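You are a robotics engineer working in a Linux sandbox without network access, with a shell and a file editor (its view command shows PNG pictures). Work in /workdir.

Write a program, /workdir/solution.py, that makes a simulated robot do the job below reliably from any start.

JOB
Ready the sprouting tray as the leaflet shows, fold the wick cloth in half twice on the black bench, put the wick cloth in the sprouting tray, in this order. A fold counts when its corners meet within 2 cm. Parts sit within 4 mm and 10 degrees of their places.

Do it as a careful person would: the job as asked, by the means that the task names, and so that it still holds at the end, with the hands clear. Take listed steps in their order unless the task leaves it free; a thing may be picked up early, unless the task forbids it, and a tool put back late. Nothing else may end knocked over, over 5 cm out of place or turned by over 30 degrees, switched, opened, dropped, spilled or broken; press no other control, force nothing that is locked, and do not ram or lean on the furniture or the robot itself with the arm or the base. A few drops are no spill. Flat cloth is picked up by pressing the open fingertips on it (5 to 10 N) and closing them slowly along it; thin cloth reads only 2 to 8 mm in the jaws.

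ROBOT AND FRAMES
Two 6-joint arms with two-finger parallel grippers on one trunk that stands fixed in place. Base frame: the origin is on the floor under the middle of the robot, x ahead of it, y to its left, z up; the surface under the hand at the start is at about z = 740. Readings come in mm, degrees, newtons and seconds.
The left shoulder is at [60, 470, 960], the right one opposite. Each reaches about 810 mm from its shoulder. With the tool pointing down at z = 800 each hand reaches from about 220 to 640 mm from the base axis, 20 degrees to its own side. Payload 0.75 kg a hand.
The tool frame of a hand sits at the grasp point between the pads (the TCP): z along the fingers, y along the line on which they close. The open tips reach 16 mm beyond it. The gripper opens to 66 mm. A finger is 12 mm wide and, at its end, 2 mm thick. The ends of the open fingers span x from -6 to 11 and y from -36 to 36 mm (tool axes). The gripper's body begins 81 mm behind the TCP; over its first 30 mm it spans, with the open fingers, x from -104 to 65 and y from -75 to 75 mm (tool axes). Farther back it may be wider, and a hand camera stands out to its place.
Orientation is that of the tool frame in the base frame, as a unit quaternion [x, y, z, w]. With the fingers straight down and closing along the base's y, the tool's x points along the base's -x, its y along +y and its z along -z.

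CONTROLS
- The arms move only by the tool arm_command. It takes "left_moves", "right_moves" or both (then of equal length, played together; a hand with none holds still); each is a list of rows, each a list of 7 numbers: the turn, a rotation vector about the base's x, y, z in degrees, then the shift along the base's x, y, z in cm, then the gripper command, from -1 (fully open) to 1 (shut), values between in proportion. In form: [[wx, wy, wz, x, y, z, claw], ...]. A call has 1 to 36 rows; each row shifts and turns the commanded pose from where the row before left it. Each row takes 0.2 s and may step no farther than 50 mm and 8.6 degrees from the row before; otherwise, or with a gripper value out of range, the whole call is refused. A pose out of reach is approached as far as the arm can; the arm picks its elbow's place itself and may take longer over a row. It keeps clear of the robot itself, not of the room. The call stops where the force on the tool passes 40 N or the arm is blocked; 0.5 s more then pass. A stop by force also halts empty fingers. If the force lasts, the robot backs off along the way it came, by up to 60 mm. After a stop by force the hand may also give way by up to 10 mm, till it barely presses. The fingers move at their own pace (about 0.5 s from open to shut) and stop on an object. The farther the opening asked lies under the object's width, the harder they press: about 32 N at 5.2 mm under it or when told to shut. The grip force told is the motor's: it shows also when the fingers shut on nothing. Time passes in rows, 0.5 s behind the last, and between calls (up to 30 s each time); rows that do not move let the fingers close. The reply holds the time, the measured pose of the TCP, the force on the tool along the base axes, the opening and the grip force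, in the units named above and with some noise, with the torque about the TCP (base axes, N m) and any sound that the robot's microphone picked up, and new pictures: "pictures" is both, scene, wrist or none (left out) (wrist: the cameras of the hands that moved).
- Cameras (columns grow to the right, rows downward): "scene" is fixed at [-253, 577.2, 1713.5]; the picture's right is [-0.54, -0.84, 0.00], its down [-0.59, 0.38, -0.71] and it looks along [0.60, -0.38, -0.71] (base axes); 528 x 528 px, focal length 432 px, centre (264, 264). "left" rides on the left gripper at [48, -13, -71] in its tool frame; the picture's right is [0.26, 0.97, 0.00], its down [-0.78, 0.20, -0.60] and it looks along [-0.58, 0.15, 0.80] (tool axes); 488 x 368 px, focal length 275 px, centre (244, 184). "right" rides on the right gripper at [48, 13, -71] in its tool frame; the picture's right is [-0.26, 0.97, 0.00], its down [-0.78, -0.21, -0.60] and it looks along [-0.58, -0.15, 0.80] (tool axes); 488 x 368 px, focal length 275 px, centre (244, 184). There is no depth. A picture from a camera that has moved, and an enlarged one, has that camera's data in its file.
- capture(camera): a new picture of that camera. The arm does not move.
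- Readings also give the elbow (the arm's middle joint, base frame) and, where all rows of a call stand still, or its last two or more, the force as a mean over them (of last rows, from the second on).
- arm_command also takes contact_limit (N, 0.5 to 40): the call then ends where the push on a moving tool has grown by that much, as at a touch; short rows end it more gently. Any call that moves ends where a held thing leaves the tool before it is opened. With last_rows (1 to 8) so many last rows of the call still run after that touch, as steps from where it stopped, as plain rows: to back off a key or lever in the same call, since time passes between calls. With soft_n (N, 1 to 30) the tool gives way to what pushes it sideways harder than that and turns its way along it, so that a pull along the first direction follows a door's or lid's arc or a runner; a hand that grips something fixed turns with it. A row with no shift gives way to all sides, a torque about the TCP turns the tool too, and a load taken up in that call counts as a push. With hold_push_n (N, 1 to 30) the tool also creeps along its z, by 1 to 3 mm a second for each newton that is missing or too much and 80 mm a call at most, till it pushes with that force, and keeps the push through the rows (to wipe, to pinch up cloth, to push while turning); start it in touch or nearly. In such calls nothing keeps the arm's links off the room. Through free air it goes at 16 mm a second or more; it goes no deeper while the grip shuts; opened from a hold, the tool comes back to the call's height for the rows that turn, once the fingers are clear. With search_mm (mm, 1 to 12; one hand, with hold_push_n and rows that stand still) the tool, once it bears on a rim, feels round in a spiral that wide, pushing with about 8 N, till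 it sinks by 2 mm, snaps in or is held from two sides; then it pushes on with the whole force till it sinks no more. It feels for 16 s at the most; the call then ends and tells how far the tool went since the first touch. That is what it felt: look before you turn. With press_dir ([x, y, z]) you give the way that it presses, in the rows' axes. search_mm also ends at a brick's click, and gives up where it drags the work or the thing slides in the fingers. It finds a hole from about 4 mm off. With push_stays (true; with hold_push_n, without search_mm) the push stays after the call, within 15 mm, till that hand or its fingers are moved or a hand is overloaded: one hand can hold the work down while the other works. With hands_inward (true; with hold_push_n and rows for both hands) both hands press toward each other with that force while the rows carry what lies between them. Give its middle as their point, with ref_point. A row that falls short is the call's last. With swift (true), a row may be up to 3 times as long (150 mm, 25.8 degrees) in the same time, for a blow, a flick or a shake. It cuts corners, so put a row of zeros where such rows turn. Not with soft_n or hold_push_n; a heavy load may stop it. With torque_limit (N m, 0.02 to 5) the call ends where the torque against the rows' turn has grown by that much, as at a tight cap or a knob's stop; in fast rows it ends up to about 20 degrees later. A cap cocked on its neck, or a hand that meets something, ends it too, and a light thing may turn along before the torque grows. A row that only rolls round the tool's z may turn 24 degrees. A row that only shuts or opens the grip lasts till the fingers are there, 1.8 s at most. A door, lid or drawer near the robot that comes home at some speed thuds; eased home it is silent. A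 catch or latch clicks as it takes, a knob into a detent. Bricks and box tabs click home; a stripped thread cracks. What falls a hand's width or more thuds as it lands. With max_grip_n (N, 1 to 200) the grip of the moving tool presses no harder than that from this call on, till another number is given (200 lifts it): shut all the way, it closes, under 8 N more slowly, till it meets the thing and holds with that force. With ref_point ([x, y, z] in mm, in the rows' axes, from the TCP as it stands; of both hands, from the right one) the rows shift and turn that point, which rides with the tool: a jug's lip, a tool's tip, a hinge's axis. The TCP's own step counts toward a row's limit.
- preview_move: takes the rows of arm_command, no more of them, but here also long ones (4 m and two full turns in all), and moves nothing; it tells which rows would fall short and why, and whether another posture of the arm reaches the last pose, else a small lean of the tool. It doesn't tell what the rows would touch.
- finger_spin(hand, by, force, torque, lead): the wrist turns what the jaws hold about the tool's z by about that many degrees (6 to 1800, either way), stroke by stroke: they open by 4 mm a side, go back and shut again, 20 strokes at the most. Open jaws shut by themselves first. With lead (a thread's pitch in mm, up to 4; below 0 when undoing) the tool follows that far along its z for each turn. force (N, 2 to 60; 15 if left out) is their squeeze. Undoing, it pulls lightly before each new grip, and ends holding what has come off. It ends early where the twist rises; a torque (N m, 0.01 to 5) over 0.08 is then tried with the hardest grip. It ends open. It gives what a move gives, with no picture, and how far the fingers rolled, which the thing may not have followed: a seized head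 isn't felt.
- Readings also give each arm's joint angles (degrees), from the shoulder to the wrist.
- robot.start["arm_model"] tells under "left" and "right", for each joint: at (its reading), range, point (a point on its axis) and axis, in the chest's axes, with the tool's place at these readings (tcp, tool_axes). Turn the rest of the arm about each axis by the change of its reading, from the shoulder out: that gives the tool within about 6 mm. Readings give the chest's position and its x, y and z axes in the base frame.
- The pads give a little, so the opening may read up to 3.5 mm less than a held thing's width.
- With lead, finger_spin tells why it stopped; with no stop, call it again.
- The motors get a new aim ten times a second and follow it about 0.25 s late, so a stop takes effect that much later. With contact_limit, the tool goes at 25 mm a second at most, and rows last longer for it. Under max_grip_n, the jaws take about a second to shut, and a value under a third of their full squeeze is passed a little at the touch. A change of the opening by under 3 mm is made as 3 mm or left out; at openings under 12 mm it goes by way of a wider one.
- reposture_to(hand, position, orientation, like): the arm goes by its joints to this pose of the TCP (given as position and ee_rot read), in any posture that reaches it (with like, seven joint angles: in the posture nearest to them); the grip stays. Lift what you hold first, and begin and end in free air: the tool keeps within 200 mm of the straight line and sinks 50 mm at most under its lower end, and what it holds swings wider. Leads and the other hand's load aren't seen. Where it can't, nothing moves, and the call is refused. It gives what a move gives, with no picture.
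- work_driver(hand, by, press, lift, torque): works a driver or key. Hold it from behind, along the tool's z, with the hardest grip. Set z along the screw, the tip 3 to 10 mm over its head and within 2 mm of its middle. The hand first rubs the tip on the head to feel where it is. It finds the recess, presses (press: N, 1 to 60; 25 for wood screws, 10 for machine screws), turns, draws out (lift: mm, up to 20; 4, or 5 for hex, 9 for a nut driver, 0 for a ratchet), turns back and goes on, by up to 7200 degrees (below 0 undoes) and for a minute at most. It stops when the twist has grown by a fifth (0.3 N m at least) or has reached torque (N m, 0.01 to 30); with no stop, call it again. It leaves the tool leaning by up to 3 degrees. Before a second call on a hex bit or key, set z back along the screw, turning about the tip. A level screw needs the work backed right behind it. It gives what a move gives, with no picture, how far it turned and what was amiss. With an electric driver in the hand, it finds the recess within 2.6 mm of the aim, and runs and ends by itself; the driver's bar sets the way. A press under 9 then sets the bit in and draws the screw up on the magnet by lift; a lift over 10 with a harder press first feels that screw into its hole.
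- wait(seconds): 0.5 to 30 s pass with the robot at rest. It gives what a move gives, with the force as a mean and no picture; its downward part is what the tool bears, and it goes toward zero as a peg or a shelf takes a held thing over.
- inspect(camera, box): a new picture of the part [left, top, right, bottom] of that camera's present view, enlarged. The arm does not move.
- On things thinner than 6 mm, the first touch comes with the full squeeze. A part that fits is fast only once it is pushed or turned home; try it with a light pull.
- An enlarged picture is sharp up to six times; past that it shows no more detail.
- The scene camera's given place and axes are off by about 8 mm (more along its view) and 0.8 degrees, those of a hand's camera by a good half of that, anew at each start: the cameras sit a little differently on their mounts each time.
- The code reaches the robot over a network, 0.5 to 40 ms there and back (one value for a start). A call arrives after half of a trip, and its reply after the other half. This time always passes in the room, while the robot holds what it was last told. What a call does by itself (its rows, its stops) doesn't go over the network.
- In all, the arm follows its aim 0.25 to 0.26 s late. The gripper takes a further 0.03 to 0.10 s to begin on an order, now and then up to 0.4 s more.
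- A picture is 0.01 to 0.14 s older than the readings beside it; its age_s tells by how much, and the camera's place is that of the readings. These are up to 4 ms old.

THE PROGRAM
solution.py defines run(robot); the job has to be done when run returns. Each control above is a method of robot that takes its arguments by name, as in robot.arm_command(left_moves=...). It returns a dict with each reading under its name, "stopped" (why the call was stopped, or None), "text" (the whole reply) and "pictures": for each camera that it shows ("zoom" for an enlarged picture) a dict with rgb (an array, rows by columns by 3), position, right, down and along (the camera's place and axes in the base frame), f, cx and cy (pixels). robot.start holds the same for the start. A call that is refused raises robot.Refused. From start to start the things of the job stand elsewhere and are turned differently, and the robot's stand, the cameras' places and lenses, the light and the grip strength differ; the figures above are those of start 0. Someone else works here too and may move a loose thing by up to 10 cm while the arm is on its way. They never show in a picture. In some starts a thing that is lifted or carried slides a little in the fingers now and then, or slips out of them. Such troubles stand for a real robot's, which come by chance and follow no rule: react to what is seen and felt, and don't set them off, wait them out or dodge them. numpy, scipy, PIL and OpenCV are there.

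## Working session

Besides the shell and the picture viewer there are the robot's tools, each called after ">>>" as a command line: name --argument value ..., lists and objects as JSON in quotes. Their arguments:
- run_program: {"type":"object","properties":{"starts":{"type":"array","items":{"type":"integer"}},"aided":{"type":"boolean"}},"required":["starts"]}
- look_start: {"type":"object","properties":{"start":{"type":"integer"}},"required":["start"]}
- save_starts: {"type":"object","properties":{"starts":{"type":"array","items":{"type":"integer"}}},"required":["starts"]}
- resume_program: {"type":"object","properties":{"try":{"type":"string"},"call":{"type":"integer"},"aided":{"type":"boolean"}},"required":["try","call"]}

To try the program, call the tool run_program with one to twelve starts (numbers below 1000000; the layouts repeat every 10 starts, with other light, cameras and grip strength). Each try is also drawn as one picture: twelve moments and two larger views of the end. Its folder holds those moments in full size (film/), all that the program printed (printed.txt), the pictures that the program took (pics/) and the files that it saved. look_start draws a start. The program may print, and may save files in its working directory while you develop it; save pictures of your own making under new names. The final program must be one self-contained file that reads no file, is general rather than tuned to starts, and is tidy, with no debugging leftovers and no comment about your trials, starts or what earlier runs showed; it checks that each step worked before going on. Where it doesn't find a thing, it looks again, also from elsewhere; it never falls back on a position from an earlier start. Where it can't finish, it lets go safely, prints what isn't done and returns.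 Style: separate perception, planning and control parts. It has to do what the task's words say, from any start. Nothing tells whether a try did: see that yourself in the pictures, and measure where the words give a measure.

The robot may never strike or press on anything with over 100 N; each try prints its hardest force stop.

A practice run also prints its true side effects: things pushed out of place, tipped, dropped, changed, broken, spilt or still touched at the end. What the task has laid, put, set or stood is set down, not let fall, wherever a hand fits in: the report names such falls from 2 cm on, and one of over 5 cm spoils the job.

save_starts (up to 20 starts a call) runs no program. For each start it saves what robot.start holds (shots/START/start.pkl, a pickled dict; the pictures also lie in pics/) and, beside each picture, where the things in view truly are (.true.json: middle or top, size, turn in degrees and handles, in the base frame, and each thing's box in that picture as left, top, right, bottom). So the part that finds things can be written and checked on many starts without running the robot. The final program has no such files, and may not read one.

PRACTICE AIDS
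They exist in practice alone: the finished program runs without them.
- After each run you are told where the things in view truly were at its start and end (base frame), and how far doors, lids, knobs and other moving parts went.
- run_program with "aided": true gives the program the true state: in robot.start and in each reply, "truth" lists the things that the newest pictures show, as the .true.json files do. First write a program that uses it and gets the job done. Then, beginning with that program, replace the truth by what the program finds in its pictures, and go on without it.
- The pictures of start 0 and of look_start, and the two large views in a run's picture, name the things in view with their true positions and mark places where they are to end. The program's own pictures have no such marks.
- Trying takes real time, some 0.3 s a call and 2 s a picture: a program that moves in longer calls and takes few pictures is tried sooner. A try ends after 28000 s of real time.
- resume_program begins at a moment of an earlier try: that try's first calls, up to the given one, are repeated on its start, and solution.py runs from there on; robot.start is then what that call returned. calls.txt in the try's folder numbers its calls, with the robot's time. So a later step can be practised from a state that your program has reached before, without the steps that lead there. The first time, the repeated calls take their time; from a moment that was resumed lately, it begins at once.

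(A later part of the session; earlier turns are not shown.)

View /workdir/view/a.png

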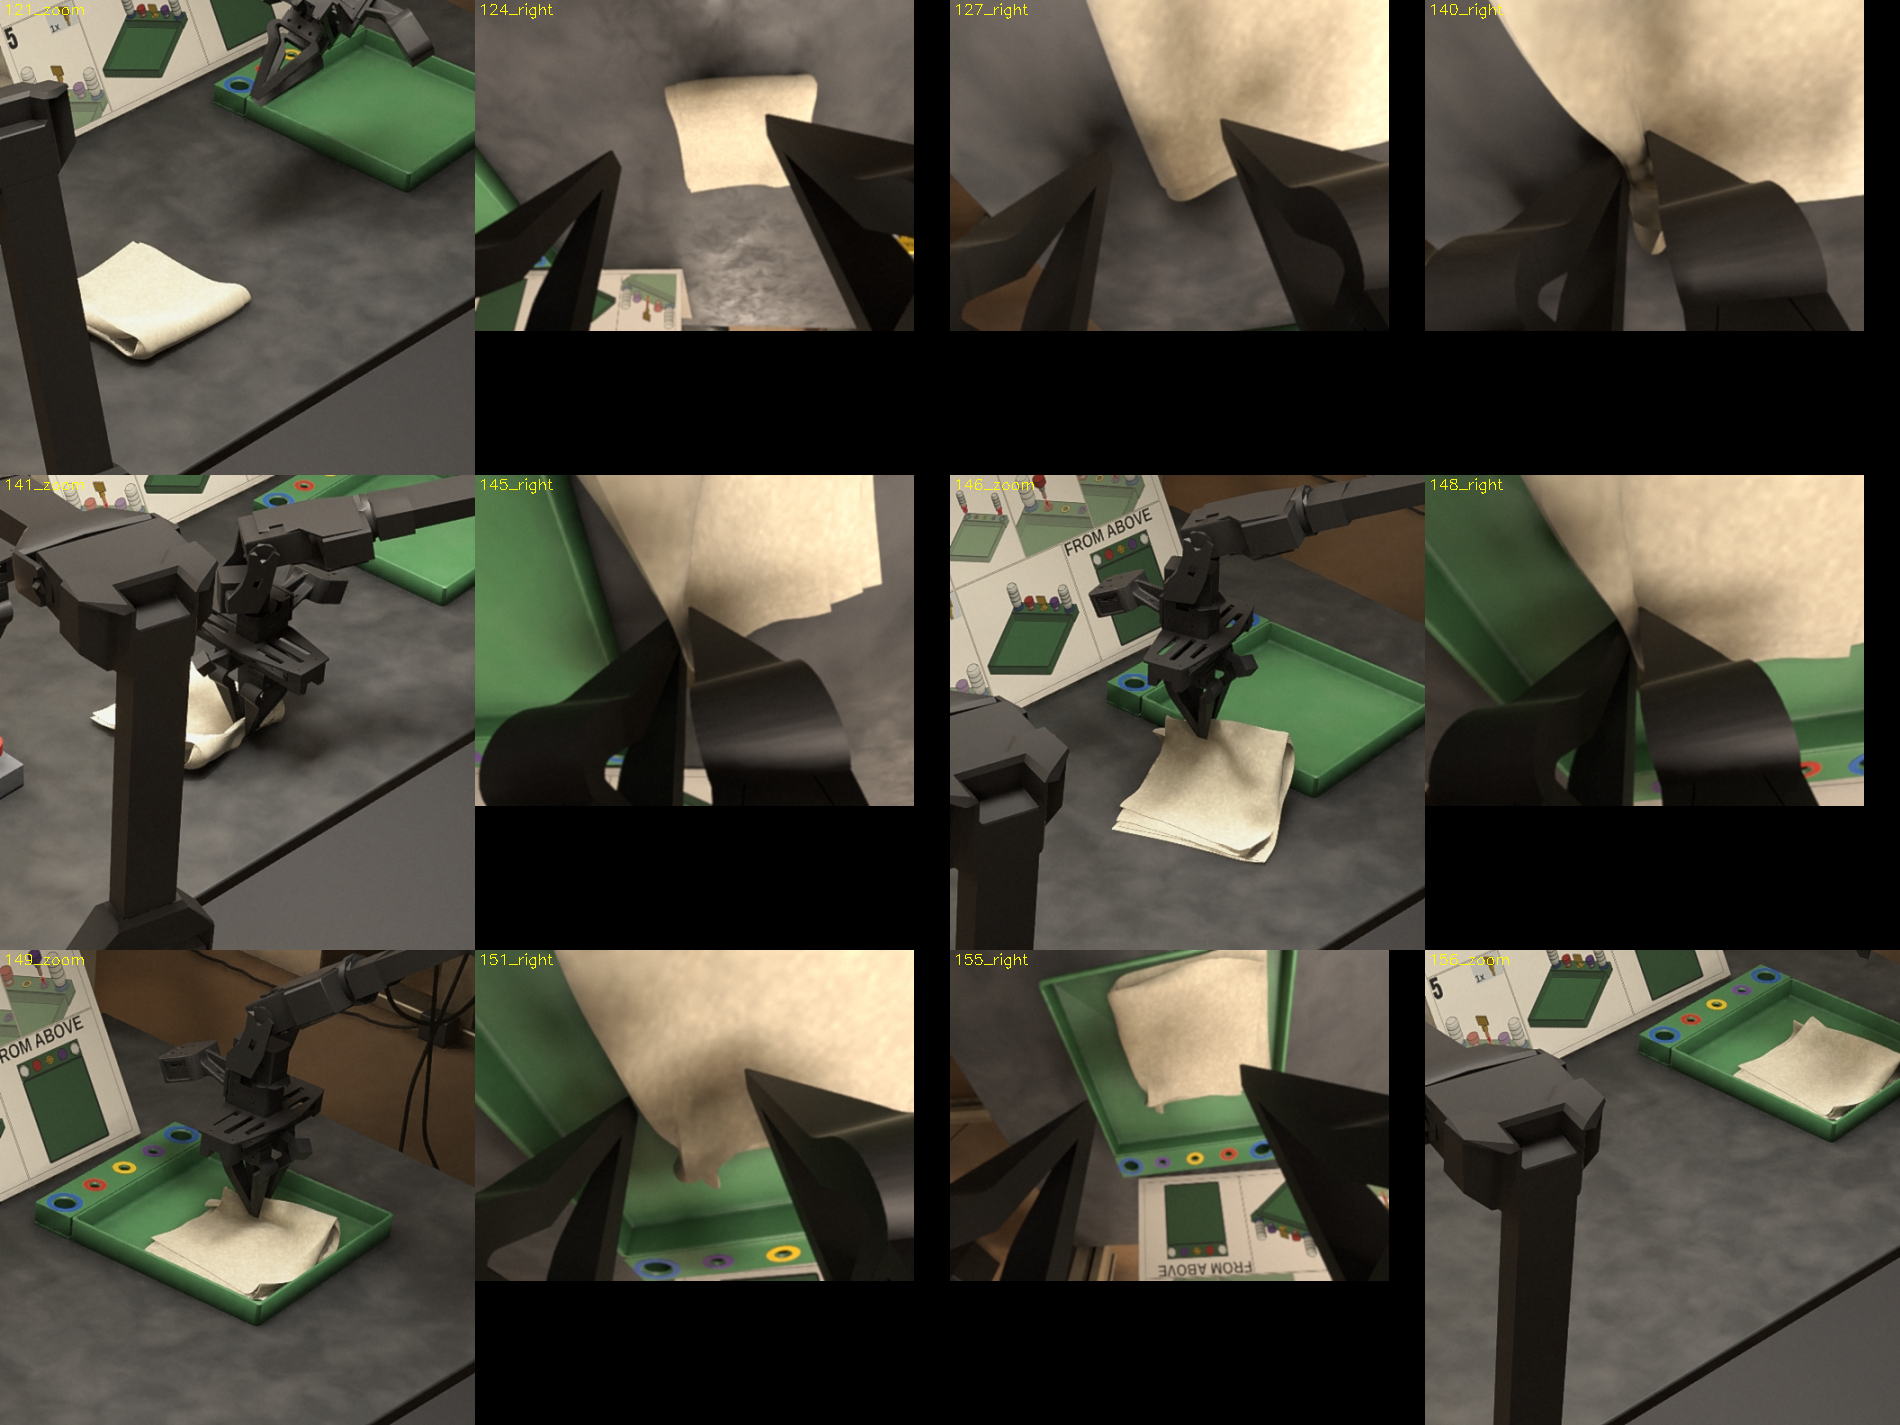

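View /workdir/runs/081_start17/film.png

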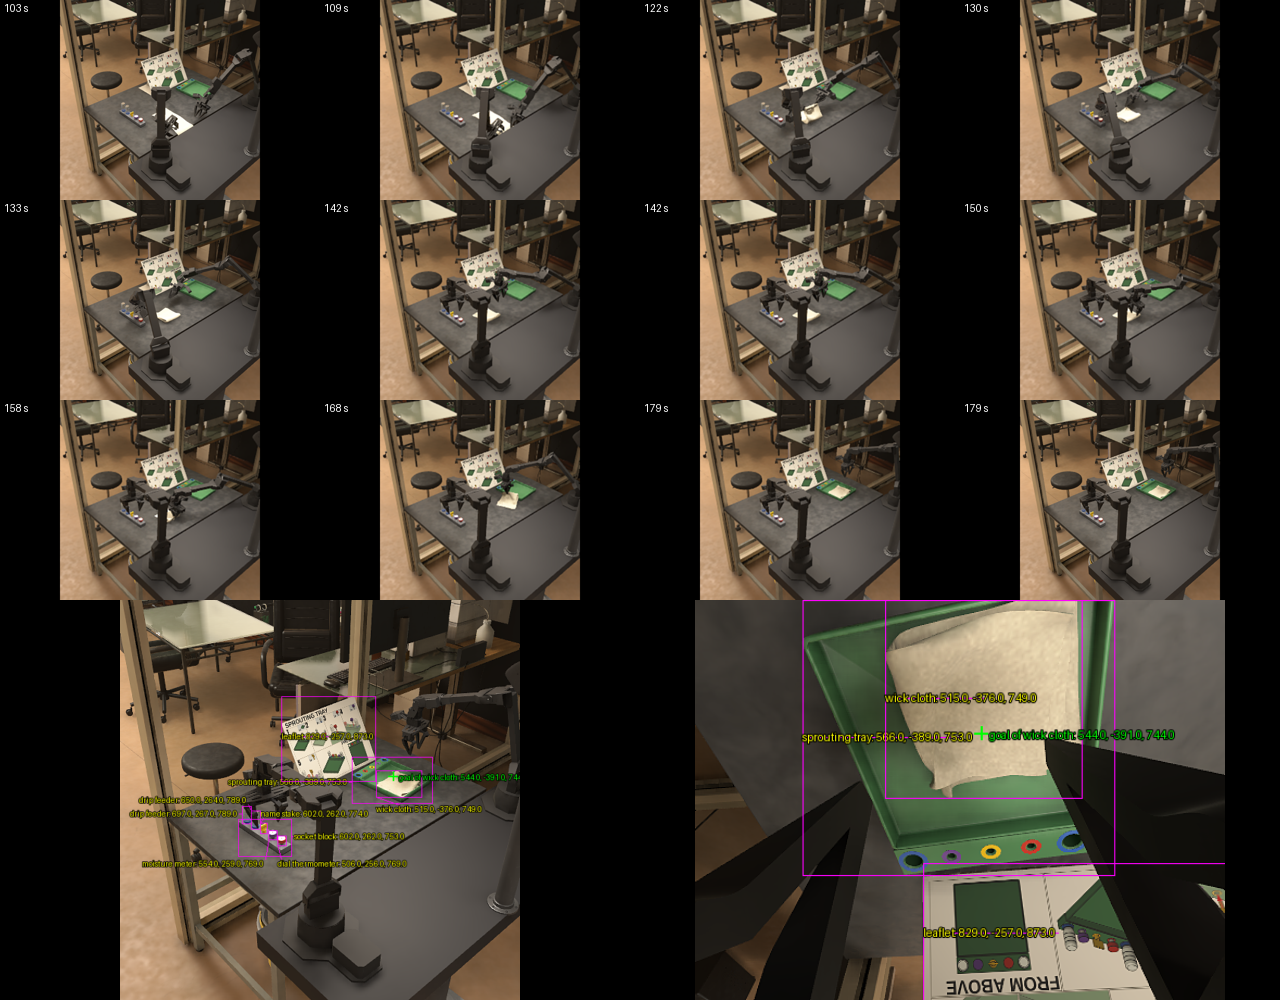

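```bash
cd /workdir && for r in 074 075 076 077 078 079 080; do d=$(ls -d runs/${r}_*); echo "--- $d"; grep -E "TRUE|== done|closed|landed|slid|overhang" $d/notes.txt | cut -c1-150 | sed 's/array//g' | tail -32; done
```

```text
--- runs/074_start17
[50 0s]    TRUE [[546,-20,741],[245,-18,732],[242,-18,731],[541,-16,742]] top 756 open 0.52 spread 304
[57 109s]    TRUE [[546,-20,741],[245,-18,732],[242,-18,732],[541,-16,742]] top 756 open 0.52 spread 304
[60 111s]    TRUE [[544,-21,741],[242,-12,737],[237,-12,738],[539,-17,742]] top 756 open 0.52 spread 307
[63 117s]    TRUE [[534,-18,741],[243,-2,717],[241,-2,716],[530,-14,742]] top 759 open 0.50 spread 293
[64 117s] closed (([-5. , 11.7,  0.7]), 4.4) (([-11.7, -14.9,  -1.3]), 0.0)
--- runs/075_start17
[50 0s]    TRUE [[546,-20,741],[245,-18,732],[242,-18,731],[541,-16,742]] top 756 open 0.52 spread 304
[57 109s]    TRUE [[546,-20,741],[244,-17,733],[242,-17,733],[541,-16,742]] top 756 open 0.52 spread 304
[60 110s]    TRUE [[546,-20,741],[243,-14,745],[237,-11,744],[539,-17,742]] top 757 open 0.52 spread 309
[61 110s]    TRUE [[546,-20,741],[243,-13,744],[237,-11,744],[539,-17,742]] top 757 open 0.52 spread 309
[63 112s]    TRUE [[546,-20,741],[245,-11,752],[238,-9,751],[540,-17,742]] top 758 open 0.52 spread 308
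[66 113s]    TRUE [[540,-21,741],[243,-6,756],[238,-4,755],[533,-19,742]] top 762 open 0.50 spread 302
[67 113s] closed (([256.2, 108. , 739.5]), 2.0) (([244.4,  12.3, 740. ]), 2.0)
[67 113s] == done grip 
--- runs/076_start17
[50 0s]    TRUE [[546,-20,741],[245,-18,732],[242,-18,731],[541,-16,742]] top 756 open 0.52 spread 304
[57 109s]    TRUE [[546,-20,741],[245,-18,732],[242,-18,732],[541,-16,742]] top 756 open 0.52 spread 304
[60 111s]    TRUE [[546,-20,741],[243,-16,741],[240,-17,743],[541,-16,742]] top 756 open 0.52 spread 306
[63 112s]    TRUE [[546,-20,741],[244,-13,749],[241,-13,751],[541,-16,742]] top 757 open 0.51 spread 305
[66 114s]    TRUE [[536,-24,741],[245,-7,754],[240,-7,755],[533,-21,742]] top 758 open 0.50 spread 296
[67 114s] closed (([260.3, 113.1, 743.7]), 2.0) (([248.7,   7.4, 742.7]), 1.8)
[67 114s] == done grip 
--- runs/077_start17
[50 0s]    TRUE [[546,-20,741],[245,-18,732],[242,-18,731],[541,-16,742]] top 756 open 0.52 spread 304
[60 111s]    TRUE [[546,-20,741],[243,-13,740],[239,-13,741],[541,-16,742]] top 756 open 0.52 spread 307
[63 113s]    TRUE [[546,-20,741],[250,1,742],[242,-2,747],[541,-16,742]] top 756 open 0.50 spread 305
[66 114s]    TRUE [[538,-21,741],[250,3,745],[243,0,749],[532,-18,742]] top 761 open 0.48 spread 296
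[67 114s] closed (([254.1, 106.5, 735.4]), 1.8) (([240.3,  14.8, 736.4]), 1.3)
[67 114s] == done grip 
--- runs/078_start17
[50 0s]    TRUE [[546,-20,741],[245,-18,732],[242,-18,731],[541,-16,742]] top 756 open 0.52 spread 304
[57 109s]    TRUE [[546,-20,741],[245,-18,733],[242,-17,732],[541,-16,742]] top 756 open 0.52 spread 304
[60 110s]    TRUE [[546,-20,741],[243,-14,743],[238,-13,744],[540,-17,742]] top 756 open 0.52 spread 308
[63 112s]    TRUE [[546,-20,741],[246,-11,753],[240,-10,754],[541,-17,742]] top 759 open 0.52 spread 306
[66 113s]    TRUE [[544,-20,741],[246,-6,758],[240,-5,759],[536,-18,742]] top 759 open 0.51 spread 304
[67 113s] closed (([258. , 108. , 743.9]), 2.0) (([247.7,  11.3, 743.4]), 2.0)
[70 125s]    TRUE [[543,-20,741],[473,1,857],[474,2,856],[534,-16,742]] top 857 open 0.27 spread 73
[73 127s]    TRUE [[543,-20,741],[520,-5,814],[521,-4,812],[534,-16,742]] top 814 open 0.25 spread 27
[76 129s]    TRUE [[543,-20,741],[527,-2,783],[528,0,781],[534,-16,742]] top 783 open 0.25 spread 25
[77 129s] landed (([514.2, 109.1, 769.2]), ([515.6, 116.1, 764.5])) (([521.7,  16. , 767.4]), ([529.7,   4. , 764.5]))
[79 130s]    TRUE [[543,-21,741],[537,-2,779],[537,-1,777],[535,-16,742]] top 781 open 0.25 spread 21
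[82 132s]    TRUE [[543,-21,741],[547,-18,742],[546,-8,741],[535,-16,742]] top 769 open 0.27 spread 14
[91 146s] == done flap 
[97 165s] slid [-2.8 -6.7 -0.4 -2.5  0.6  0.9] [-0.3 -2.1  0.4]
[98 166s] slid [ 1.1  0.6 -1.2 -2.6  0.7  0.7] [-3.8 -7.3 10.1]
[102 172s]    TRUE [[253,-172,740],[247,-175,739],[265,-173,741],[256,-163,741]] top 766 open 0.27 spread 18
[102 172s]   overhang right [ 244.5 -171.5  741.5] 266.00 [ 284.  -171.5  741.5] 21.48
[108 179s]    TRUE [[254,-171,747],[244,-174,749],[265,-173,742],[256,-163,745]] top 766 open 0.27 spread 21
[110 181s]    TRUE [[260,-161,752],[248,-169,755],[269,-167,747],[259,-158,751]] top 766 open 0.26 spread 21
[112 182s]    TRUE [[262,-153,758],[250,-161,766],[272,-156,763],[262,-151,756]] top 768 open 0.25 spread 23
[112 182s] closed (([ 261.8, -142.3,  750.9]), 2.4)
[114 188s]    TRUE [[417,-271,792],[420,-287,801],[421,-263,796],[415,-272,789]] top 801 open 0.25 spread 24
--- runs/079_start17
[50 0s]    TRUE [[546,-20,741],[245,-18,732],[242,-18,731],[541,-16,742]] top 756 open 0.52 spread 304
[57 109s]    TRUE [[546,-20,741],[244,-17,733],[242,-16,733],[541,-16,742]] top 756 open 0.52 spread 304
[60 110s]    TRUE [[546,-20,741],[243,-14,743],[238,-13,744],[540,-17,742]] top 756 open 0.52 spread 308
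[61 110s]    TRUE [[546,-20,741],[243,-14,743],[238,-13,745],[540,-17,742]] top 756 open 0.52 spread 308
[63 112s]    TRUE [[546,-20,741],[247,-10,754],[239,-9,753],[540,-17,742]] top 759 open 0.52 spread 307
[66 118s]    TRUE [[540,-17,741],[248,-4,758],[241,-2,759],[532,-16,742]] top 762 open 0.49 spread 299
[67 118s] closed (([261.7, 112.5, 748.4]), 2.2) (([250.1,  12.2, 745.2]), 2.0)
[70 129s]    TRUE [[533,-20,741],[474,5,854],[478,7,854],[525,-17,742]] top 854 open 0.26 spread 64
[71 129s]    TRUE [[533,-20,741],[474,5,854],[478,7,855],[525,-17,742]] top 855 open 0.26 spread 64
[73 132s]    TRUE [[533,-20,741],[514,-1,812],[517,0,811],[525,-17,742]] top 812 open 0.25 spread 27
[76 133s]    TRUE [[533,-20,741],[522,-3,779],[526,-2,779],[525,-17,742]] top 781 open 0.25 spread 20
[77 133s] landed (([508.3, 105.2, 771.1]), ([507. , 106. , 767.4])) (([515.2,  13. , 764.9]), ([515.2,  12.7, 764.2]))
[79 135s]    TRUE [[533,-20,741],[527,-6,759],[538,-4,763],[526,-17,742]] top 774 open 0.26 spread 18
[82 137s]    TRUE [[533,-20,741],[529,-13,744],[543,-10,741],[526,-17,742]] top 767 open 0.26 spread 18
--- runs/080_start17
[57 109s]    TRUE [[546,-20,741],[245,-18,733],[242,-18,732],[541,-16,742]] top 756 open 0.52 spread 304
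[60 110s]    TRUE [[546,-20,741],[244,-15,743],[238,-13,743],[540,-17,742]] top 756 open 0.52 spread 308
[63 112s]    TRUE [[546,-20,741],[245,-10,751],[239,-9,750],[540,-17,742]] top 758 open 0.52 spread 307
[66 118s]    TRUE [[536,-21,741],[245,-4,756],[239,-2,756],[530,-18,742]] top 762 open 0.49 spread 298
[67 118s] closed (([261.6, 113.2, 747. ]), 2.2) (([245.6,  11.7, 744.3]), 1.8)
[70 129s]    TRUE [[535,-21,741],[472,1,846],[477,3,847],[529,-18,742]] top 847 open 0.28 spread 67
[71 129s]    TRUE [[535,-21,741],[472,1,847],[477,3,847],[529,-18,742]] top 847 open 0.28 spread 67
[73 131s]    TRUE [[538,-21,741],[513,-9,800],[517,-7,801],[532,-18,742]] top 801 open 0.26 spread 28
[74 131s]    TRUE [[538,-21,741],[513,-9,800],[517,-7,800],[532,-18,742]] top 800 open 0.26 spread 28
[76 133s]    TRUE [[538,-21,741],[527,-6,771],[531,-5,770],[532,-18,742]] top 778 open 0.26 spread 19
[77 133s]    TRUE [[538,-21,741],[527,-6,770],[531,-5,770],[532,-18,742]] top 778 open 0.26 spread 19
[77 133s] landed (([502. , 101.5, 759.6]), ([499.7, 101.7, 756. ])) (([522.1,   8.7, 757.8]), ([520.8,   7.1, 756. ]))
[79 139s]    TRUE [[538,-21,741],[527,-9,764],[536,-7,764],[532,-18,742]] top 776 open 0.26 spread 16
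[82 142s]    TRUE [[538,-21,741],[528,-11,758],[541,-8,753],[533,-18,742]] top 773 open 0.27 spread 14
[89 153s] == done flap 
[95 172s] slid [-1.  -6.   2.2 -2.8  0.5  0.7] [-1.3 -3.1 -1.8]
[99 178s]    TRUE [[254,-151,741],[261,-142,746],[267,-166,741],[258,-145,742]] top 772 open 0.27 spread 25
[99 178s]   overhang right [ 269.  -162.7  741.5] 266.50 [ 284.5 -160.3  741.5] -2.49
[103 185s] slid [ 1.9 -4.1 -1.3 -0.1  0.2 -0.7] [6.1 5.  2.1]
[107 191s]    TRUE [[231,-154,724],[235,-144,734],[242,-167,730],[233,-148,730]] top 772 open 0.27 spread 24
[107 191s]   overhang right [ 234.5 -171.2  741.5] 266.00 [ 284.  -161.5  741.5] 31.51
[113 196s]    TRUE [[231,-154,724],[235,-144,735],[242,-167,730],[233,-148,730]] top 772 open 0.27 spread 24
[115 198s]    TRUE [[232,-157,725],[236,-148,740],[242,-165,742],[235,-153,729]] top 771 open 0.27 spread 18
[117 199s]    TRUE [[238,-152,723],[238,-144,740],[247,-158,742],[240,-150,724]] top 771 open 0.26 spread 17
[119 200s]    TRUE [[237,-143,727],[236,-145,738],[254,-156,748],[249,-138,728]] top 769 open 0.23 spread 21
[119 200s] closed (([ 244.8, -141.6,  738. ]), 2.2)
[121 206s]    TRUE [[408,-260,809],[401,-259,816],[418,-246,829],[403,-244,807]] top 839 open 0.19 spread 21
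[123 211s]    TRUE [[589,-447,744],[581,-460,755],[583,-441,773],[580,-443,747]] top 785 open 0.22 spread 19
[125 213s]    TRUE [[595,-446,745],[582,-463,765],[590,-440,772],[587,-448,745]] top 784 open 0.23 spread 24
[127 214s]    TRUE [[603,-441,745],[584,-465,764],[594,-441,779],[586,-449,745]] top 782 open 0.23 spread 31
[129 216s]    TRUE [[606,-438,745],[588,-468,754],[610,-451,762],[583,-448,745]] top 772 open 0.24 spread 35
[133 218s] == done put 
```

```bash
cd /workdir && sed -n '/^def fold_second/,/^class Watch/p' dev/old_80_cloth_v5.py; cat src/50_control.py
```

```text
def fold_second(body, cloth, bench_edge, side):
    """Take the halved cloth's near end at the bench's edge and turn it over. Returns the quartered cloth."""
    cloth, corners = take_at_edge(body, cloth, list(body.hands.values()), bench_edge, side)
    middle = np.mean(list(turn_flap(body, cloth, corners).values()), 0) - cloth.pose[:3, 0] * QUARTERED[0] / 2
    return find_folded_cloth(body, Cloth(level_frame(middle, yaw_of(cloth.pose) + 90.0), QUARTERED))


def basin_of(tray):
    return tray.pose @ level_frame([-131.5, 0.0, 4.0], 0.0)


def trail(basin, distance, height):
    """A point of the way by which the cloth's corners are drawn into the basin, at a distance from its end."""
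    return carry(basin, np.array([32.0, -68.0, height]) + distance * heading(126.0))


def draw_into_basin(hand, basin, tray_moved):
    """Draw the cloth, held by its four loose corners, over the rim into the basin, unless the tray is moved."""
    start, turn = hand.tip, 90.0 + yaw_of(basin)

    def drawing(point, azimuth, lean):
        return eased(hand, leaned(aimed(point, azimuth, 0.0), heading(azimuth) * lean), [-1, 0, 0], 20.0)

    move_cloth(hand.body, {hand: [drawing(start + [0, -15, 20], 5, 42), drawing(start + [12, -60, 55], 30, 35),
                                  drawing(trail(basin, 270, 74), 0.7 * turn, 30)]}, taut=False)
    if tray_moved():
        hand.move(drawing(hand.tip * [1, 1, 0] + [20.0, 50.0, BENCH_Z + 14.0], 0.7 * turn, 15), speed=STEADY)
        return
    move_cloth(hand.body, {hand: [drawing(trail(basin, 170, 74), turn, 25), drawing(trail(basin, 70, 48), turn, 15),
                                  drawing(trail(basin, 0, 13), turn, 5)]}, taut=False)


def put_in_tray(body, cloth, tray, bench_edge, watch):
    """Take the quartered cloth by its four loose corners, lay it in the tray's basin and see that it lies there."""
    hand = body.hands["right"]
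    for _ in range(3):
        if watch.tray_moved():
            watch.find_tray(hand)
        basin = basin_of(tray)
        take_at_edge(body, cloth, [hand], bench_edge, np.clip(trail(basin, 260, 0)[1] + 80.0, -160.0, -80.0))
        try:
            draw_into_basin(hand, basin, watch.tray_moved)
        except Dropped:
            pass
        note("drawn", hand.tip, look=[hand])
        away = -unit(hand.pose[:3, 1] * [1, 1, 0])
        pose = level_frame(np.r_[hand.tip[:2], CLOTH_Z], azimuth_of(away) + 90.0) @ level_frame([62.0, 45.0, 0.0], 0.0)
        hand.set_opening(18.0)
        note("opened", hand.tip, look=[hand])
        hand.move(shifted(hand.pose, 6 * away + 12 * UP), speed=1.5 * SLOW)
        note("risen", hand.tip, look=[hand])
        hand.move(shifted(hand.pose, 2 * away + 48 * UP), speed=1.5 * SLOW)
        note("film", (450, -380, 760))
        cloth = find_folded_cloth(body, Cloth(pose, QUARTERED))
        miss = carry(inverse(basin), cloth.middle)[:2]
        note("laid", miss, yaw_of(cloth.pose) - yaw_of(basin))
        if np.abs(miss).max() < 45.0 and not watch.tray_moved():
            return
        if np.abs(miss).max() < 170.0:
            break
    raise Trouble("the wick cloth does not lie within the tray")


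class Watch:
# ============================================================================
# Control: moving the hands
# ============================================================================

PLAY = np.array([0.27, 0.72, 0.38, 0.15, 0.18, 0.1])     # a joint's lag behind its command, by friction
STIFFNESS = np.array([0.75, 4.0, 3.5, 0.18, 0.65, 0.18])  # N m per degree
FAST, STEADY, SLOW = 38.0, 18.0, 6.0                      # mm per row
SHUT = 0.0
OUT_OF_REACH = "out of reach"


def span(a, b):
    """How far apart two poses are, with a degree counting as 5.5 mm."""
    step = difference(b, a)
    return max(np.linalg.norm(step[:3]), 5.5 * np.linalg.norm(step[3:]), 1e-3)


def spaced(routes, speed):
    """Poses, one for each row, along routes that are travelled together with a gentle start and stop."""
    legs = np.max([[span(a, b) for a, b in zip(route, route[1:])] for route in routes], 0)
    marks = np.r_[0.0, np.cumsum(legs)]
    count = int(np.ceil(marks[-1] / speed)) + (marks[-1] > 0.6 * speed) + (marks[-1] > 3 * speed)
    pace = np.minimum(np.minimum(np.arange(count) + 0.7, count - 0.5 - np.arange(count)) / 2.0, 1.0)
    rows = [[] for _ in routes]
    for done in np.cumsum(pace) / pace.sum() * marks[-1]:
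        leg = min(np.searchsorted(marks, done) - 1, len(legs) - 1)
        for route, poses in zip(routes, rows):
            poses.append(nudged(route[leg], difference(route[leg + 1], route[leg]) * (done - marks[leg]) / legs[leg]))
    return rows


class Hand:
    """One arm with its gripper and camera. All its poses are true ones, not readings."""

    def __init__(self, body, side):
        self.body, self.side = body, side
        self.sign = 1.0 if side == "left" else -1.0
        self.model = ArmModel(body.robot.start, side)
        self.slack = np.zeros(6)      # where in the friction's play each joint's command lies
        self.sag = np.zeros(6)        # what is added to the commands to bear the load
        self.strain = np.zeros(6)     # how far the commands lie beyond something that the hand presses on
        self.load = 0.0
        self.aperture = FULL_OPENING
        self.read(body.robot.start)

    def read(self, reply):
        rough = np.array(reply[self.side + "_joint angles"], float)[ArmModel.JOINTS]
        joints = self.model.refined(rough, stated_tool(reply, self.side))
        if self.strain.any():
            self.strain = self.strain - (joints - self.joints)
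        self.joints = joints
        self.opening = float(reply[self.side + "_width"])
        self.force = np.array(reply[self.side + "_ft_force"], float)

    @property
    def pose(self):
        return self.model.true_pose(self.joints)

    @property
    def tip(self):
        return carry(self.pose, FINGERTIP)

    def commands(self, poses):
        """Joint commands, from the present one on, that overcome friction and load along the poses."""
        joints, slack = self.joints, self.slack
        commands = [joints + slack + self.sag + self.strain]
        for pose in poses:
            previous, joints = joints, self.model.reading_for(pose, joints)
            slack = np.clip(slack + 8.0 * (joints - previous), -PLAY, PLAY)
            lever = np.degrees(self.model.forward(joints, True)[1][2]) / 1000.0
            self.sag = self.load * lever / STIFFNESS
            commands.append(joints + slack + self.sag)
        self.slack = slack
        return commands

    def can_follow(self, *poses):
        """Whether the robot would go through the poses, which it does not where it would come too near itself."""
        joints = [self.joints]
        for pose in poses:
            joints.append(self.model.reading_for(pose, joints[-1]))
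        aims = [self.model.forward(each) for each in joints]
        rows = [self.body.row(difference(b, a), self.aperture) for a, b in zip(aims, aims[1:])]
        return "fall short" not in self.body.robot.preview_move(**{self.side + "_moves": rows})["text"]

    def picture(self, data):
        picture = Picture(data, self.pose @ self.model.mount)
        picture.tool, picture.joints = self.pose, self.joints
        picture.hide_fingers(self.opening)
        return picture

    def look(self, window=None):
        """A new picture; with a window (left, top, right, bottom) an enlarged one."""
        if window is None:
            return self.picture(self.body.call("capture", camera=self.side)["pictures"][self.side])
        box = [int(edge) for edge in window]
        return self.picture(self.body.call("inspect", camera=self.side, box=box)["pictures"]["zoom"])

    def move(self, *poses, speed=FAST, **options):
        return self.body.move({self: poses}, speed, **options)

    def shift(self, vector, speed=STEADY, **options):
        return self.move(shifted(self.pose, vector), speed=speed, **options)

    def set_opening(self, opening, rows=1):
        self.body.set_openings({self: opening}, rows)

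    def settle(self, pose, point=FINGERTIP, level=1.8, height=2.5):
        """Bring a point that rides with the tool to where it is in the pose; the wrist does the last of it."""
        goal = carry(pose, point)
        for attempt in range(6):
            now = self.pose
            miss = goal - carry(now, point)
            askew = np.linalg.norm(difference(pose, now)[3:])
            lenience = 1.0 + 0.15 * attempt
            if abs(miss[2]) > height * lenience or np.linalg.norm(miss[:2]) > 4.0 or askew > 2.0 * lenience:
                stopped = self.move(pose, speed=STEADY)
            elif np.linalg.norm(miss[:2]) > level * lenience:
                wrist = now[:3, 3] - self.model.hand_length * now[:3, 2]
                lever = carry(now, point) - wrist
                step = np.r_[miss[:2], -(miss[:2] @ lever[:2]) / lever[2]]
                turn = np.degrees(np.cross(lever, step)) / (lever @ lever)
                stopped = self.move(turned(now, turn, wrist), speed=STEADY)
            else:
                return True
            if stopped:
                break
        return False


class Body:
    """Both hands, and the calls to the robot."""

    def __init__(self, robot):
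        self.robot = robot
        self.hands = {side: Hand(self, side) for side in ("left", "right")}

    def call(self, control, **arguments):
        reply = getattr(self.robot, control)(**arguments)
        for hand in self.hands.values():
            if hand.side + "_position" in reply:
                hand.read(reply)
        return reply

    def move(self, routes, speed=FAST, **options):
        """Move hands together through their poses, passing over rows that lie just out of reach.

        Returns why the move was stopped, or None.
        """
        tracks = dict(zip(routes, spaced([[hand.pose, *poses] for hand, poses in routes.items()], speed)))
        for _ in range(4):
            stopped = self.follow(tracks, **options)
            if stopped != OUT_OF_REACH:
                break
            gaps = sum(np.array([span(hand.pose, pose) for pose in poses]) for hand, poses in tracks.items())
            if gaps[-1] < 25.0:
                return None
            tracks = {hand: poses[min(gaps.argmin() + 2, len(poses) - 1):] for hand, poses in tracks.items()}
        return stopped

    def follow(self, tracks, pressing=False, opening=None, **options):
        """Move hands together through poses that lie a row apart, in free air or pressing on something.

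        If an opening is given, the fingers go to it on the way.
        """
        before = {hand: (hand.joints, hand.slack) for hand in tracks}
        steps, goals = {}, {}
        for hand, poses in tracks.items():
            commands = hand.commands(poses)
            goals[hand] = commands[-1] - hand.slack - hand.sag
            aims = [hand.model.forward(joints) for joints in commands]
            steps[hand] = np.array([difference(b, a) for a, b in zip(aims, aims[1:])])
        pieces = np.max([np.maximum(np.linalg.norm(s[:, :3], axis=1) / 49.0, np.linalg.norm(s[:, 3:], axis=1) / 8.4)
                         for s in steps.values()], 0).astype(int) + 1
        rows = {}
        for hand, some in steps.items():
            widths = np.linspace(hand.aperture, hand.aperture if opening is None else opening, pieces.sum() + 1)
            rows[hand] = list(map(self.row, np.repeat(some / pieces[:, None], pieces, 0), widths[1:]))
            hand.aperture = widths[-1]
        stopped = self.send(rows, **options)
        for hand, (joints, slack) in before.items():
            moved = hand.joints - joints
            short = np.zeros(6) if stopped else goals[hand] - hand.joints
            hand.strain = short * pressing
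            stuck = (np.abs(moved) < 0.08) & (not pressing)
            hand.slack = np.where(stuck, np.clip(hand.slack + short, -0.85 * PLAY, 0.85 * PLAY), hand.slack)
        return stopped

    def set_openings(self, openings, count=1):
        rows = {hand: [self.row(np.zeros(6), width) for width in np.linspace(hand.aperture, opening, count + 1)[1:]]
                for hand, opening in openings.items()}
        for hand, opening in openings.items():
            hand.aperture = opening
        self.send(rows)
        if any(opening == SHUT and hand.opening > 60 for hand, opening in openings.items()):
            self.call("wait", seconds=0.5)

    def pinch(self, hands, push):
        """Press the open fingertips on what is under them and close them slowly along it."""
        for _ in range(3):
            for hand in hands:
                hand.load = -push
            self.follow({hand: [hand.pose] * 2 for hand in hands}, pressing=True)
            count = max(int((max(hand.opening for hand in hands) - 14.0) / 7.0) + 1, 1)
            rows = {}
            for hand in hands:
                widths = np.linspace(hand.opening, min(hand.opening, 14.0), count + 1)[1:]
                rows[hand] = [self.row(np.zeros(6), width) for width in (*widths, SHUT)]
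            stopped = self.send(rows)
            for hand in hands:
                hand.load, hand.aperture = 0.0, max(hand.opening, 12.0) if stopped else SHUT
            if not stopped:
                return

    def send(self, rows, **options):
        for first in range(0, len(next(iter(rows.values()))), 36):
            moves = {hand.side + "_moves": some[first:first + 36] for hand, some in rows.items()}
            reply = self.call("arm_command", **moves, **options)
            stopped = reply["stopped"] or (OUT_OF_REACH if OUT_OF_REACH in reply["text"] else None)
            if stopped:
                for hand in rows:
                    hand.slack, hand.sag, hand.strain = np.zeros((3, 6))
                return stopped
        return None

    @staticmethod
    def row(step, opening):
        claw = np.clip(1.0 - 2.0 * opening / FULL_OPENING, -1.0, 1.0)
        return [float(value) for value in (*step[3:], *(step[:3] / 10.0), claw)]
```

```bash
cd /workdir && cat src/60_plan.py src/90_run.py dev/debug.py src/40_cloth.py
```

```text
# ============================================================================
# Planning: poses for looking, gripping and travelling
# ============================================================================

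TRAVEL_Z = 930.0        # the fingertips clear everything but the leaflet at this height


def bearing(hand, point):
    return azimuth_of(np.asarray(point) - hand.model.shoulder)


def aimed(point, azimuth, tilt, offset=FINGERTIP):
    """The tool pose that puts a point of the tool frame on a point of the room."""
    return tool_pose(point, azimuth, tilt) @ frame(None, -np.asarray(offset, float))


def easy_tilt(hand, places, least, most, offset=FINGERTIP):
    """The least tilt with which the hand reaches each (point, azimuth) with a well bent elbow."""
    for tilt in np.arange(least, most + 0.1):
        spare = min(hand.model.spare_reach(aimed(point, azimuth, tilt, offset)) for point, azimuth in places)
        if spare > 60.0:
            break
    if spare < 5.0:
        raise Trouble(f"the {hand.side} hand cannot reach {np.round(places[0][0])}")
    return tilt


def view_pose(hand, point, azimuth, tilt, offset):
    """A pose from which the camera sees the point at the given place of the tool frame."""
    for _ in range(12):
        pose = aimed(point, azimuth, tilt, offset)
        if hand.model.spare_reach(pose) > 10.0:
            break
        tilt, offset = min(tilt + 3.0, 40.0), np.add(offset, [-4.0, 0.0, 4.0])
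    return pose


def within_reach(hand, pose):
    """The pose, drawn toward the shoulder as far as is needed."""
    missing = 8.0 - hand.model.spare_reach(pose)
    return shifted(pose, -heading(bearing(hand, pose[:3, 3])) * 1.1 * max(missing, 0.0))


def leaned(pose, vector):
    return turned(pose, vector, carry(pose, FINGERTIP))


def eased(hand, pose, toward, spare=15.0):
    """The pose, with the wrist swung about the fingertips toward a direction as far as is needed to reach it."""
    for angle in range(60):
        trial = leaned(pose, np.cross(UP, unit(toward)) * angle)
        if hand.model.spare_reach(trial) > spare:
            break
    return trial


def raised(hand, pose, z):
    """The pose with the fingertips at least that high."""
    return within_reach(hand, shifted(pose, UP * max(0.0, z - carry(pose, FINGERTIP)[2])))


def backed(pose, distance):
    return pose @ frame(None, [0.0, 0.0, -distance])


def twist(pose, about):
    """The azimuth of the pose once it is set upright, within half a turn of a given one."""
    x, _, z = pose[:3, :3].T
    return about + wrap(azimuth_of(z * x[2] / (z[2] - 1.0) - x) - about)


def over(hand, pose, z=TRAVEL_Z):
    """A route to the pose that crosses the bench at that height, and turns the wrist the way that it can go."""
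    start, end = raised(hand, hand.pose, z), raised(hand, pose, z)
    middle = nudged(start, difference(end, start) / 2)
    first, last = twist(start, hand.model.winding(hand.joints)), twist(end, bearing(hand, end[:3, 3]))
    if abs(last - first) > 120.0:
        middle = within_reach(hand, tool_pose(middle[:3, 3], (first + last) / 2, 0.0))
    return [start, middle, end, pose]


def rest_pose(hand):
    return tool_pose(hand.model.shoulder + [330.0, -70.0 * hand.sign, 40.0], -10.0 * hand.sign, 0.0)


# ============================================================================
# The job: its steps in their order
# ============================================================================

def note(*words, look=()): pass
class Job:
    def __init__(self, robot):
        self.body = Body(robot)
        self.left, self.right = self.body.hands["left"], self.body.hands["right"]
        self.tray, self.rack = empty_tray(), full_rack()
        self.cloth = Cloth(level_frame([480.0, -50.0, CLOTH_Z], 0.0), OPEN)
        self.rack_home = self.bench_edge = self.watch = None

    def steps(self):
        return [("find the tray and its parts", self.survey),
                ("bring the socket block within reach", self.fetch_rack),
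                ("seat the right drip feeder", lambda: self.fit(3, 4, 0.0)),
                ("seat the left drip feeder", lambda: self.fit(4, 0, 0.0)),
                ("seat the dial thermometer", lambda: self.fit(0, 1, 42.0)),
                ("seat the moisture meter", lambda: self.fit(1, 3, -42.0)),
                ("seat the name stake", lambda: self.fit(2, 2, 0.0)),
                ("put the socket block back", self.return_rack),
                ("fold the wick cloth once", self.fold_once),
                ("fold the wick cloth again", self.fold_again),
                ("put the wick cloth in the tray", self.put_away)]

    def survey(self):
        start = self.body.robot.start
        for hand in self.body.hands.values():
            hand.model.mount, _ = find_camera_mount(start["pictures"][hand.side], stated_tool(start, hand.side),
                                                    hand.opening)
        calibrate(self.body, {self.left: self.rack, self.right: self.tray})

    def fetch_rack(self):
        self.rack_home = move_rack(self.left, self.rack, level_frame([400.0, -38.0, BENCH_Z], 0.0))
        self.left.move(*over(self.left, rest_pose(self.left)))
        search(self.right, self.rack)

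    def fit(self, slot, socket, turn):
        fit_part(self.right, self.rack, self.rack.sockets[slot], self.tray, self.tray.sockets[socket], turn)

    def return_rack(self):
        self.right.move(*over(self.right, rest_pose(self.right)))
        self.watch = Watch(self.body, self.tray)
        move_rack(self.left, self.rack, self.rack_home)
        self.rack_home = None

    def fold_side(self):
        """The y of the halved cloth's right side that leaves room beside the rack."""
        rack = min(carry(self.rack.pose, [end, -24.0, 0.0])[1] for end in (-120.0, 120.0))
        return min(-20.0, rack - HALVED[1] - 35.0)

    def fold_once(self):
        self.bench_edge = find_bench_edge(self.left)
        note("bench edge", self.bench_edge)
        self.cloth = fold_first(self.body, self.cloth, (self.bench_edge - OVERHANG, self.fold_side()))

    def fold_again(self):
        self.cloth = fold_second(self.body, self.cloth, self.bench_edge, self.fold_side())

    def put_away(self):
        put_in_tray(self.body, self.cloth, self.tray, self.watch)

    def clear_hands(self):
        """Set down what is still held, and take the hands away."""
        hands = list(self.body.hands.values())
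        for hand in hands:
            hand.load = 0.0
            if hand.aperture == SHUT and hand.opening >= HOLDS_CLOTH:
                hand.shift(UP * min(BENCH_Z + 12.0 - hand.tip[2], 0.0), SLOW, contact_limit=12.0)
        holding = {hand: min(hand.opening + 16.0, FULL_OPENING) for hand in hands if hand.aperture == SHUT}
        if holding:
            self.body.set_openings(holding, 2)
        self.body.move({hand: [raised(hand, hand.pose, TRAVEL_Z)] for hand in hands})


def run(robot):
    job = Job(robot)
    steps = job.steps()
    try:
        while steps:
            steps[0][1]()
            steps.pop(0)
    except (Trouble, robot.Refused) as trouble:
        print(f"Stopped: {trouble}.\nNot done: {'; '.join(name for name, _ in steps)}.")
    finally:
        job.clear_hands()


# ---- development harness
import pickle, traceback, io, sys, time
np.set_printoptions(precision=1, suppress=True, linewidth=200)
LOG=[]; STATE={}
def note(*words,look=()):
    for hand in look: hand.look()
    if words[0]=='film':
        if FILM:
            r=STATE['robot']; p=Picture(r.start['pictures']['scene']); X=np.array(words[1] if len(words)>1 else (420,-50,770),float); c=p.project(X); h=230*p.scale_at(X)
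            r.inspect(camera='scene',box=[int(c[0]-h),int(c[1]-h),int(c[0]+h),int(c[1]+h)])
        return
    with open('notes.txt','a') as f:
        f.write('[%d %.0fs] '%(len(LOG)-1+STATE.get('base',0),STATE.get('t',0))+' '.join(('%.2f'%w if isinstance(w,(float,np.floating)) else str(w)) for w in words)+'\n')
def truth(name):
    return STATE.get('truth',{}).get(name)
class Logged:
    def __init__(s,r):
        s._r=r; s.start=r.start; s.Refused=r.Refused; LOG.append(('start',{},r.start))
    def __getattr__(s,n):
        def f(**k):
            o=getattr(s._r,n)(**k); LOG.append((n,k,o)); STATE['t']=o.get('time_s',STATE.get('t',0))
            if o.get('stopped'): note('   stop:',o['stopped'][:110])
            for l in o['text'].split('\n'):
                if 'sound' in l or 'heard' in l or 'short' in l: note('   text:',l[:160])
            for t in o.get('truth',[]): STATE.setdefault('truth',{})[t['name']+(' top' if 'top' in t else '')]=t
            for t in o.get('truth',[]):
                if t['name']=='wick cloth' and o.get('pictures'):
                    c=np.array(t['own_corners']); line='   TRUE %s top %d open %.2f spread %.0f'%(str(c.astype(int).tolist()).replace(' ',''),t['top_z'],t['lies_open'],np.linalg.norm(c[:,None,:2]-c[:,:2],axis=-1).max())
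                    if line!=STATE.get('line'): STATE['line']=line; note(line)
            return o
        return f
def _flat(x,memo):
    if id(x) in memo: return memo[id(x)]
    if isinstance(x,Logged): return None
    if type(x).__name__ in('Job','Body','Hand','ArmModel','Holder','Socket','Cloth','Watch'):
        d=memo[id(x)]={'__class__':type(x).__name__}
        d.update({k:_flat(v,memo) for k,v in vars(x).items() if k!='body' or type(x).__name__!='Holder'}); return d
    if isinstance(x,(list,tuple)): return [_flat(v,memo) for v in x]
    if isinstance(x,dict): return {k:_flat(v,memo) for k,v in x.items()}
    return x if isinstance(x,(np.ndarray,float,int,str,bool,np.generic)) else None
def _restore(x,d,seen):
    if id(x) in seen: return
    seen.add(id(x))
    for k,v in d.items():
        if k=='__class__' or v is None: continue
        if k=='watch':
            w=x.watch=Watch.__new__(Watch); w.body,w.tray,w.seen,w.alarm=x.body,x.tray,v['seen'],False; continue
        cur=getattr(x,k,None)
        if isinstance(v,dict) and '__class__' in v and k!='cloth':
            if cur is None: cur=globals()[v['__class__']].__new__(globals()[v['__class__']]); setattr(x,k,cur)
            _restore(cur,v,seen)
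        elif k=='sockets':
            for a,b in zip(cur,v): a.filled=b['filled']
        elif k=='cloth': x.cloth=Cloth(v['pose'],tuple(v['size']))
        elif k=='hands':
            for n in v: _restore(cur[n],v[n],seen)
        else: setattr(x,k,v)
def run(robot):
    robot=STATE['robot']=Logged(robot)
    try:
        if RESUME:
            now=robot.start
            first,base,saved=pickle.load(open('/workdir/runs/%s/ck_%s.pkl'%RESUME,'rb'))
            robot.start=first; job=Job(robot); _restore(job,saved,set()); STATE['base']=base
            LOG[0]=('start',{},first)
            if globals().get('ADHOC'):
                for h in job.body.hands.values(): h.strain=np.zeros(6); h.slack=np.zeros(6); h.sag=np.zeros(6); h.read(now); h.aperture=SHUT if h.opening<8 else h.opening
            if job.watch is None and job.bench_edge: job.watch=Watch(job.body,job.tray)
        else: job=Job(robot); first=robot.start
        steps=dict(zip('survey fetch feeder1 feeder2 red purple stake return first second put'.split(),[s for _,s in job.steps()]))
        for name in PLAN or list(steps):
            note('==',name)
            steps[name]() if name in steps else globals()[name](job)
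            note('film'); pickle.dump((first,len(LOG)-1+STATE.get('base',0),_flat(job,{})),open('ck_%s.pkl'%name,'wb'))
            note('== done',name,{h.side:h.model.errors for h in job.body.hands.values()} if name=='survey' else '')
        if not PLAN: job.clear_hands()
    except Exception: print(traceback.format_exc()[-900:])
    finally: pickle.dump(LOG,open('log.pkl','wb'))

import os
def queued():
    n=int(max(os.listdir('/workdir/runs'))[:3]); return QUEUE[max(0,min(len(QUEUE)-1,n-Q0))]
# ============================================================================
# Perception: the cloth and the bench's edge
# ============================================================================

CLOTH_Z = BENCH_Z + 1.5
OPEN, HALVED, QUARTERED = (304.0, 304.0), (304.0, 146.0), (146.0, 146.0)


@dataclass
class Cloth:
    """The cloth's outline: a rectangle about the origin of a level frame."""
    pose: np.ndarray
    size: tuple

    @property
    def middle(self):
        return self.pose[:3, 3]

    def corner(self, along, across):
        """The frame of a corner, given by two signs; its x axis points into the cloth."""
        place = [along * self.size[0] / 2, across * self.size[1] / 2, 0.0]
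        return self.pose @ level_frame(place, azimuth_of([-along, -across]))

    def outline(self):
        """Points on the outline, and the direction into the cloth at each."""
        points, inward = [], []
        for axis in (0, 1):
            out, along = np.eye(3)[axis], np.eye(3)[1 - axis]
            count = int(self.size[1 - axis] / 18)
            steps = np.linspace(-1, 1, count)[:, None] * (self.size[1 - axis] / 2 - 12) * along
            for sign in (1, -1):
                points.append(steps + sign * out * self.size[axis] / 2)
                inward.append(np.tile(-sign * out, (count, 1)))
        return np.vstack(points), np.vstack(inward)


def match_outline(pictures, outline, pose, span, turn, gap):
    """Shift and turn an outline till it is bright inside and dark outside, a gap from it.

    Returns its pose, and for each of its points in how many pictures it was in view and was so.
    """
    points, inward = outline
    step = gap * 0.7
    shifts = grid(span * heading(0), span * heading(90), step)
    count = int(np.ceil(np.radians(turn) * np.abs(points).max() / step))
    lights = [cv2.GaussianBlur(colour_features(picture.rgb)[..., 2], (0, 0), 1.0) for picture in pictures]
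    trials = []
    for yaw in np.linspace(-turn, turn, 2 * count + 1):
        trial = pose @ level_frame([0, 0, 0], yaw)
        inner, outer = (carry(trial, points + sign * gap * inward) + shifts[:, None] for sign in (1, -1))
        score = seen = matched = 0
        for picture, light in zip(pictures, lights):
            a, b = picture.project(inner), picture.project(outer)
            shown = picture.shows(a) & picture.shows(b)
            contrast = picture.lookup(light, a) - picture.lookup(light, b) - 0.09
            score = score + (np.clip(contrast, -0.09, 0.12) * shown).sum(1)
            seen, matched = seen + shown, matched + (shown & (contrast > 0))
        best = score.argmax()
        trials.append((score[best], shifted(trial, shifts[best]), seen[best], matched[best]))
    return max(trials, key=lambda trial: trial[0])[1:]


def sight_cloth(pictures, cloth, span, turn):
    """The cloth near where it is believed to be, and the share of its outline that lies as it should."""
    outline = cloth.outline()
    pose, _, _ = match_outline(pictures, outline, cloth.pose, span, turn, 13.0)
    pose, _, _ = match_outline(pictures, outline, pose, 14.0, 5.0, 4.0)
    _, seen, matched = match_outline(pictures, outline, pose, 0.0, 0.0, 12.0)
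    sides = sum(matched[outline[1] @ heading(azimuth) > 0.9].sum() >= 2 for azimuth in (0, 90, 180, 270))
    return Cloth(pose, cloth.size), float(matched.sum() / seen.sum()) if sides >= 3 else 0.0


def outline_share(pictures, cloth):
    """The share of the cloth's outline that the pictures show where it is believed to be."""
    _, seen, matched = match_outline(list(pictures), cloth.outline(), cloth.pose, 0.0, 0.0, 12.0)
    return float(matched.sum() / max(seen.sum(), 1))


def trace_hem(picture, start, along, inward, reach):
    """The line of the cloth's edge over 32 mm from a point near it: a point on it and its direction, or None."""
    steps, offsets = np.arange(4.0, 37.0, 2.0), np.arange(-reach, reach, 0.25)
    pixels = picture.project(start + steps[:, None, None] * along + offsets[:, None] * inward)
    light = picture.sample(pixels).mean(-1)
    slopes = gaussian_filter1d(light, 3.0, axis=1, order=1) * picture.shows(pixels)
    best = slopes.argmax(1)
    clear = (slopes.max(1) > 0.008 * light.max(1)) & (best > 0) & (best < len(offsets) - 1)
    if clear.sum() < 6:
        return None
    slope, offset = theilslopes(offsets[best][clear], steps[clear], method="joint")[:2]
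    if np.sum(clear & (np.abs(offsets[best] - offset - slope * steps) < 1.5)) < 6:
        return None
    return start + offset * inward, along + slope * inward


def sight_corner(picture, corner, span):
    """Where a corner of the cloth is, given its believed frame; None if it is not seen."""
    legs, steps = np.array([heading(45), heading(-45)]), np.arange(4.0, 44.0, 2.0)
    outline = ((legs[:, None] * steps[:, None]).reshape(-1, 3), np.repeat(legs[::-1], len(steps), 0))
    pose, _, _ = match_outline([picture], outline, corner, span, 14.0, 2.5)
    legs = legs @ pose[:3, :3].T
    hems = [trace_hem(picture, pose[:3, 3], along, inward, 8.0) for along, inward in (legs, legs[::-1])]
    if hems[0] is None or hems[1] is None:
        return None
    (first, one_way), (second, other_way) = hems
    return first + one_way * np.cross(second - first, other_way)[2] / np.cross(one_way, other_way)[2]


def sight_hem(picture, point, inward, span):
    """Where the cloth's edge passes the point, else the point itself."""
    along = np.cross(UP, inward)
    hem = trace_hem(picture, point - 20.0 * along, along, inward, span)
    return point if hem is None else hem[0] + 20.0 * hem[1]


def sight_bench_edge(picture, point, span, length):
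    """The x at which the bench's top ends toward the robot, within a span of the point; None if it is not seen."""
    offsets = np.arange(span, -span, -0.5)
    lines = np.linspace(-length / 2, length / 2, 15)[:, None, None] * heading(90) + offsets[:, None] * heading(0)
    pixels = picture.project(np.r_[point[:2], BENCH_Z] + lines)
    shown = cv2.erode(picture.shows(pixels).astype(np.uint8), np.ones((1, 13))) > 0
    slopes = gaussian_filter1d(colour_features(picture.sample(pixels)), 2.0, axis=1, order=1)
    strength = np.linalg.norm((slopes * shown[..., None]).sum(0), axis=-1) / np.maximum(shown.sum(0), 6)
    peaks = (strength > max(0.012, 0.3 * strength.max())) & (strength > np.roll(strength, -1))
    return float(point[0] + offsets[peaks.argmax()]) if peaks.any() else None
```

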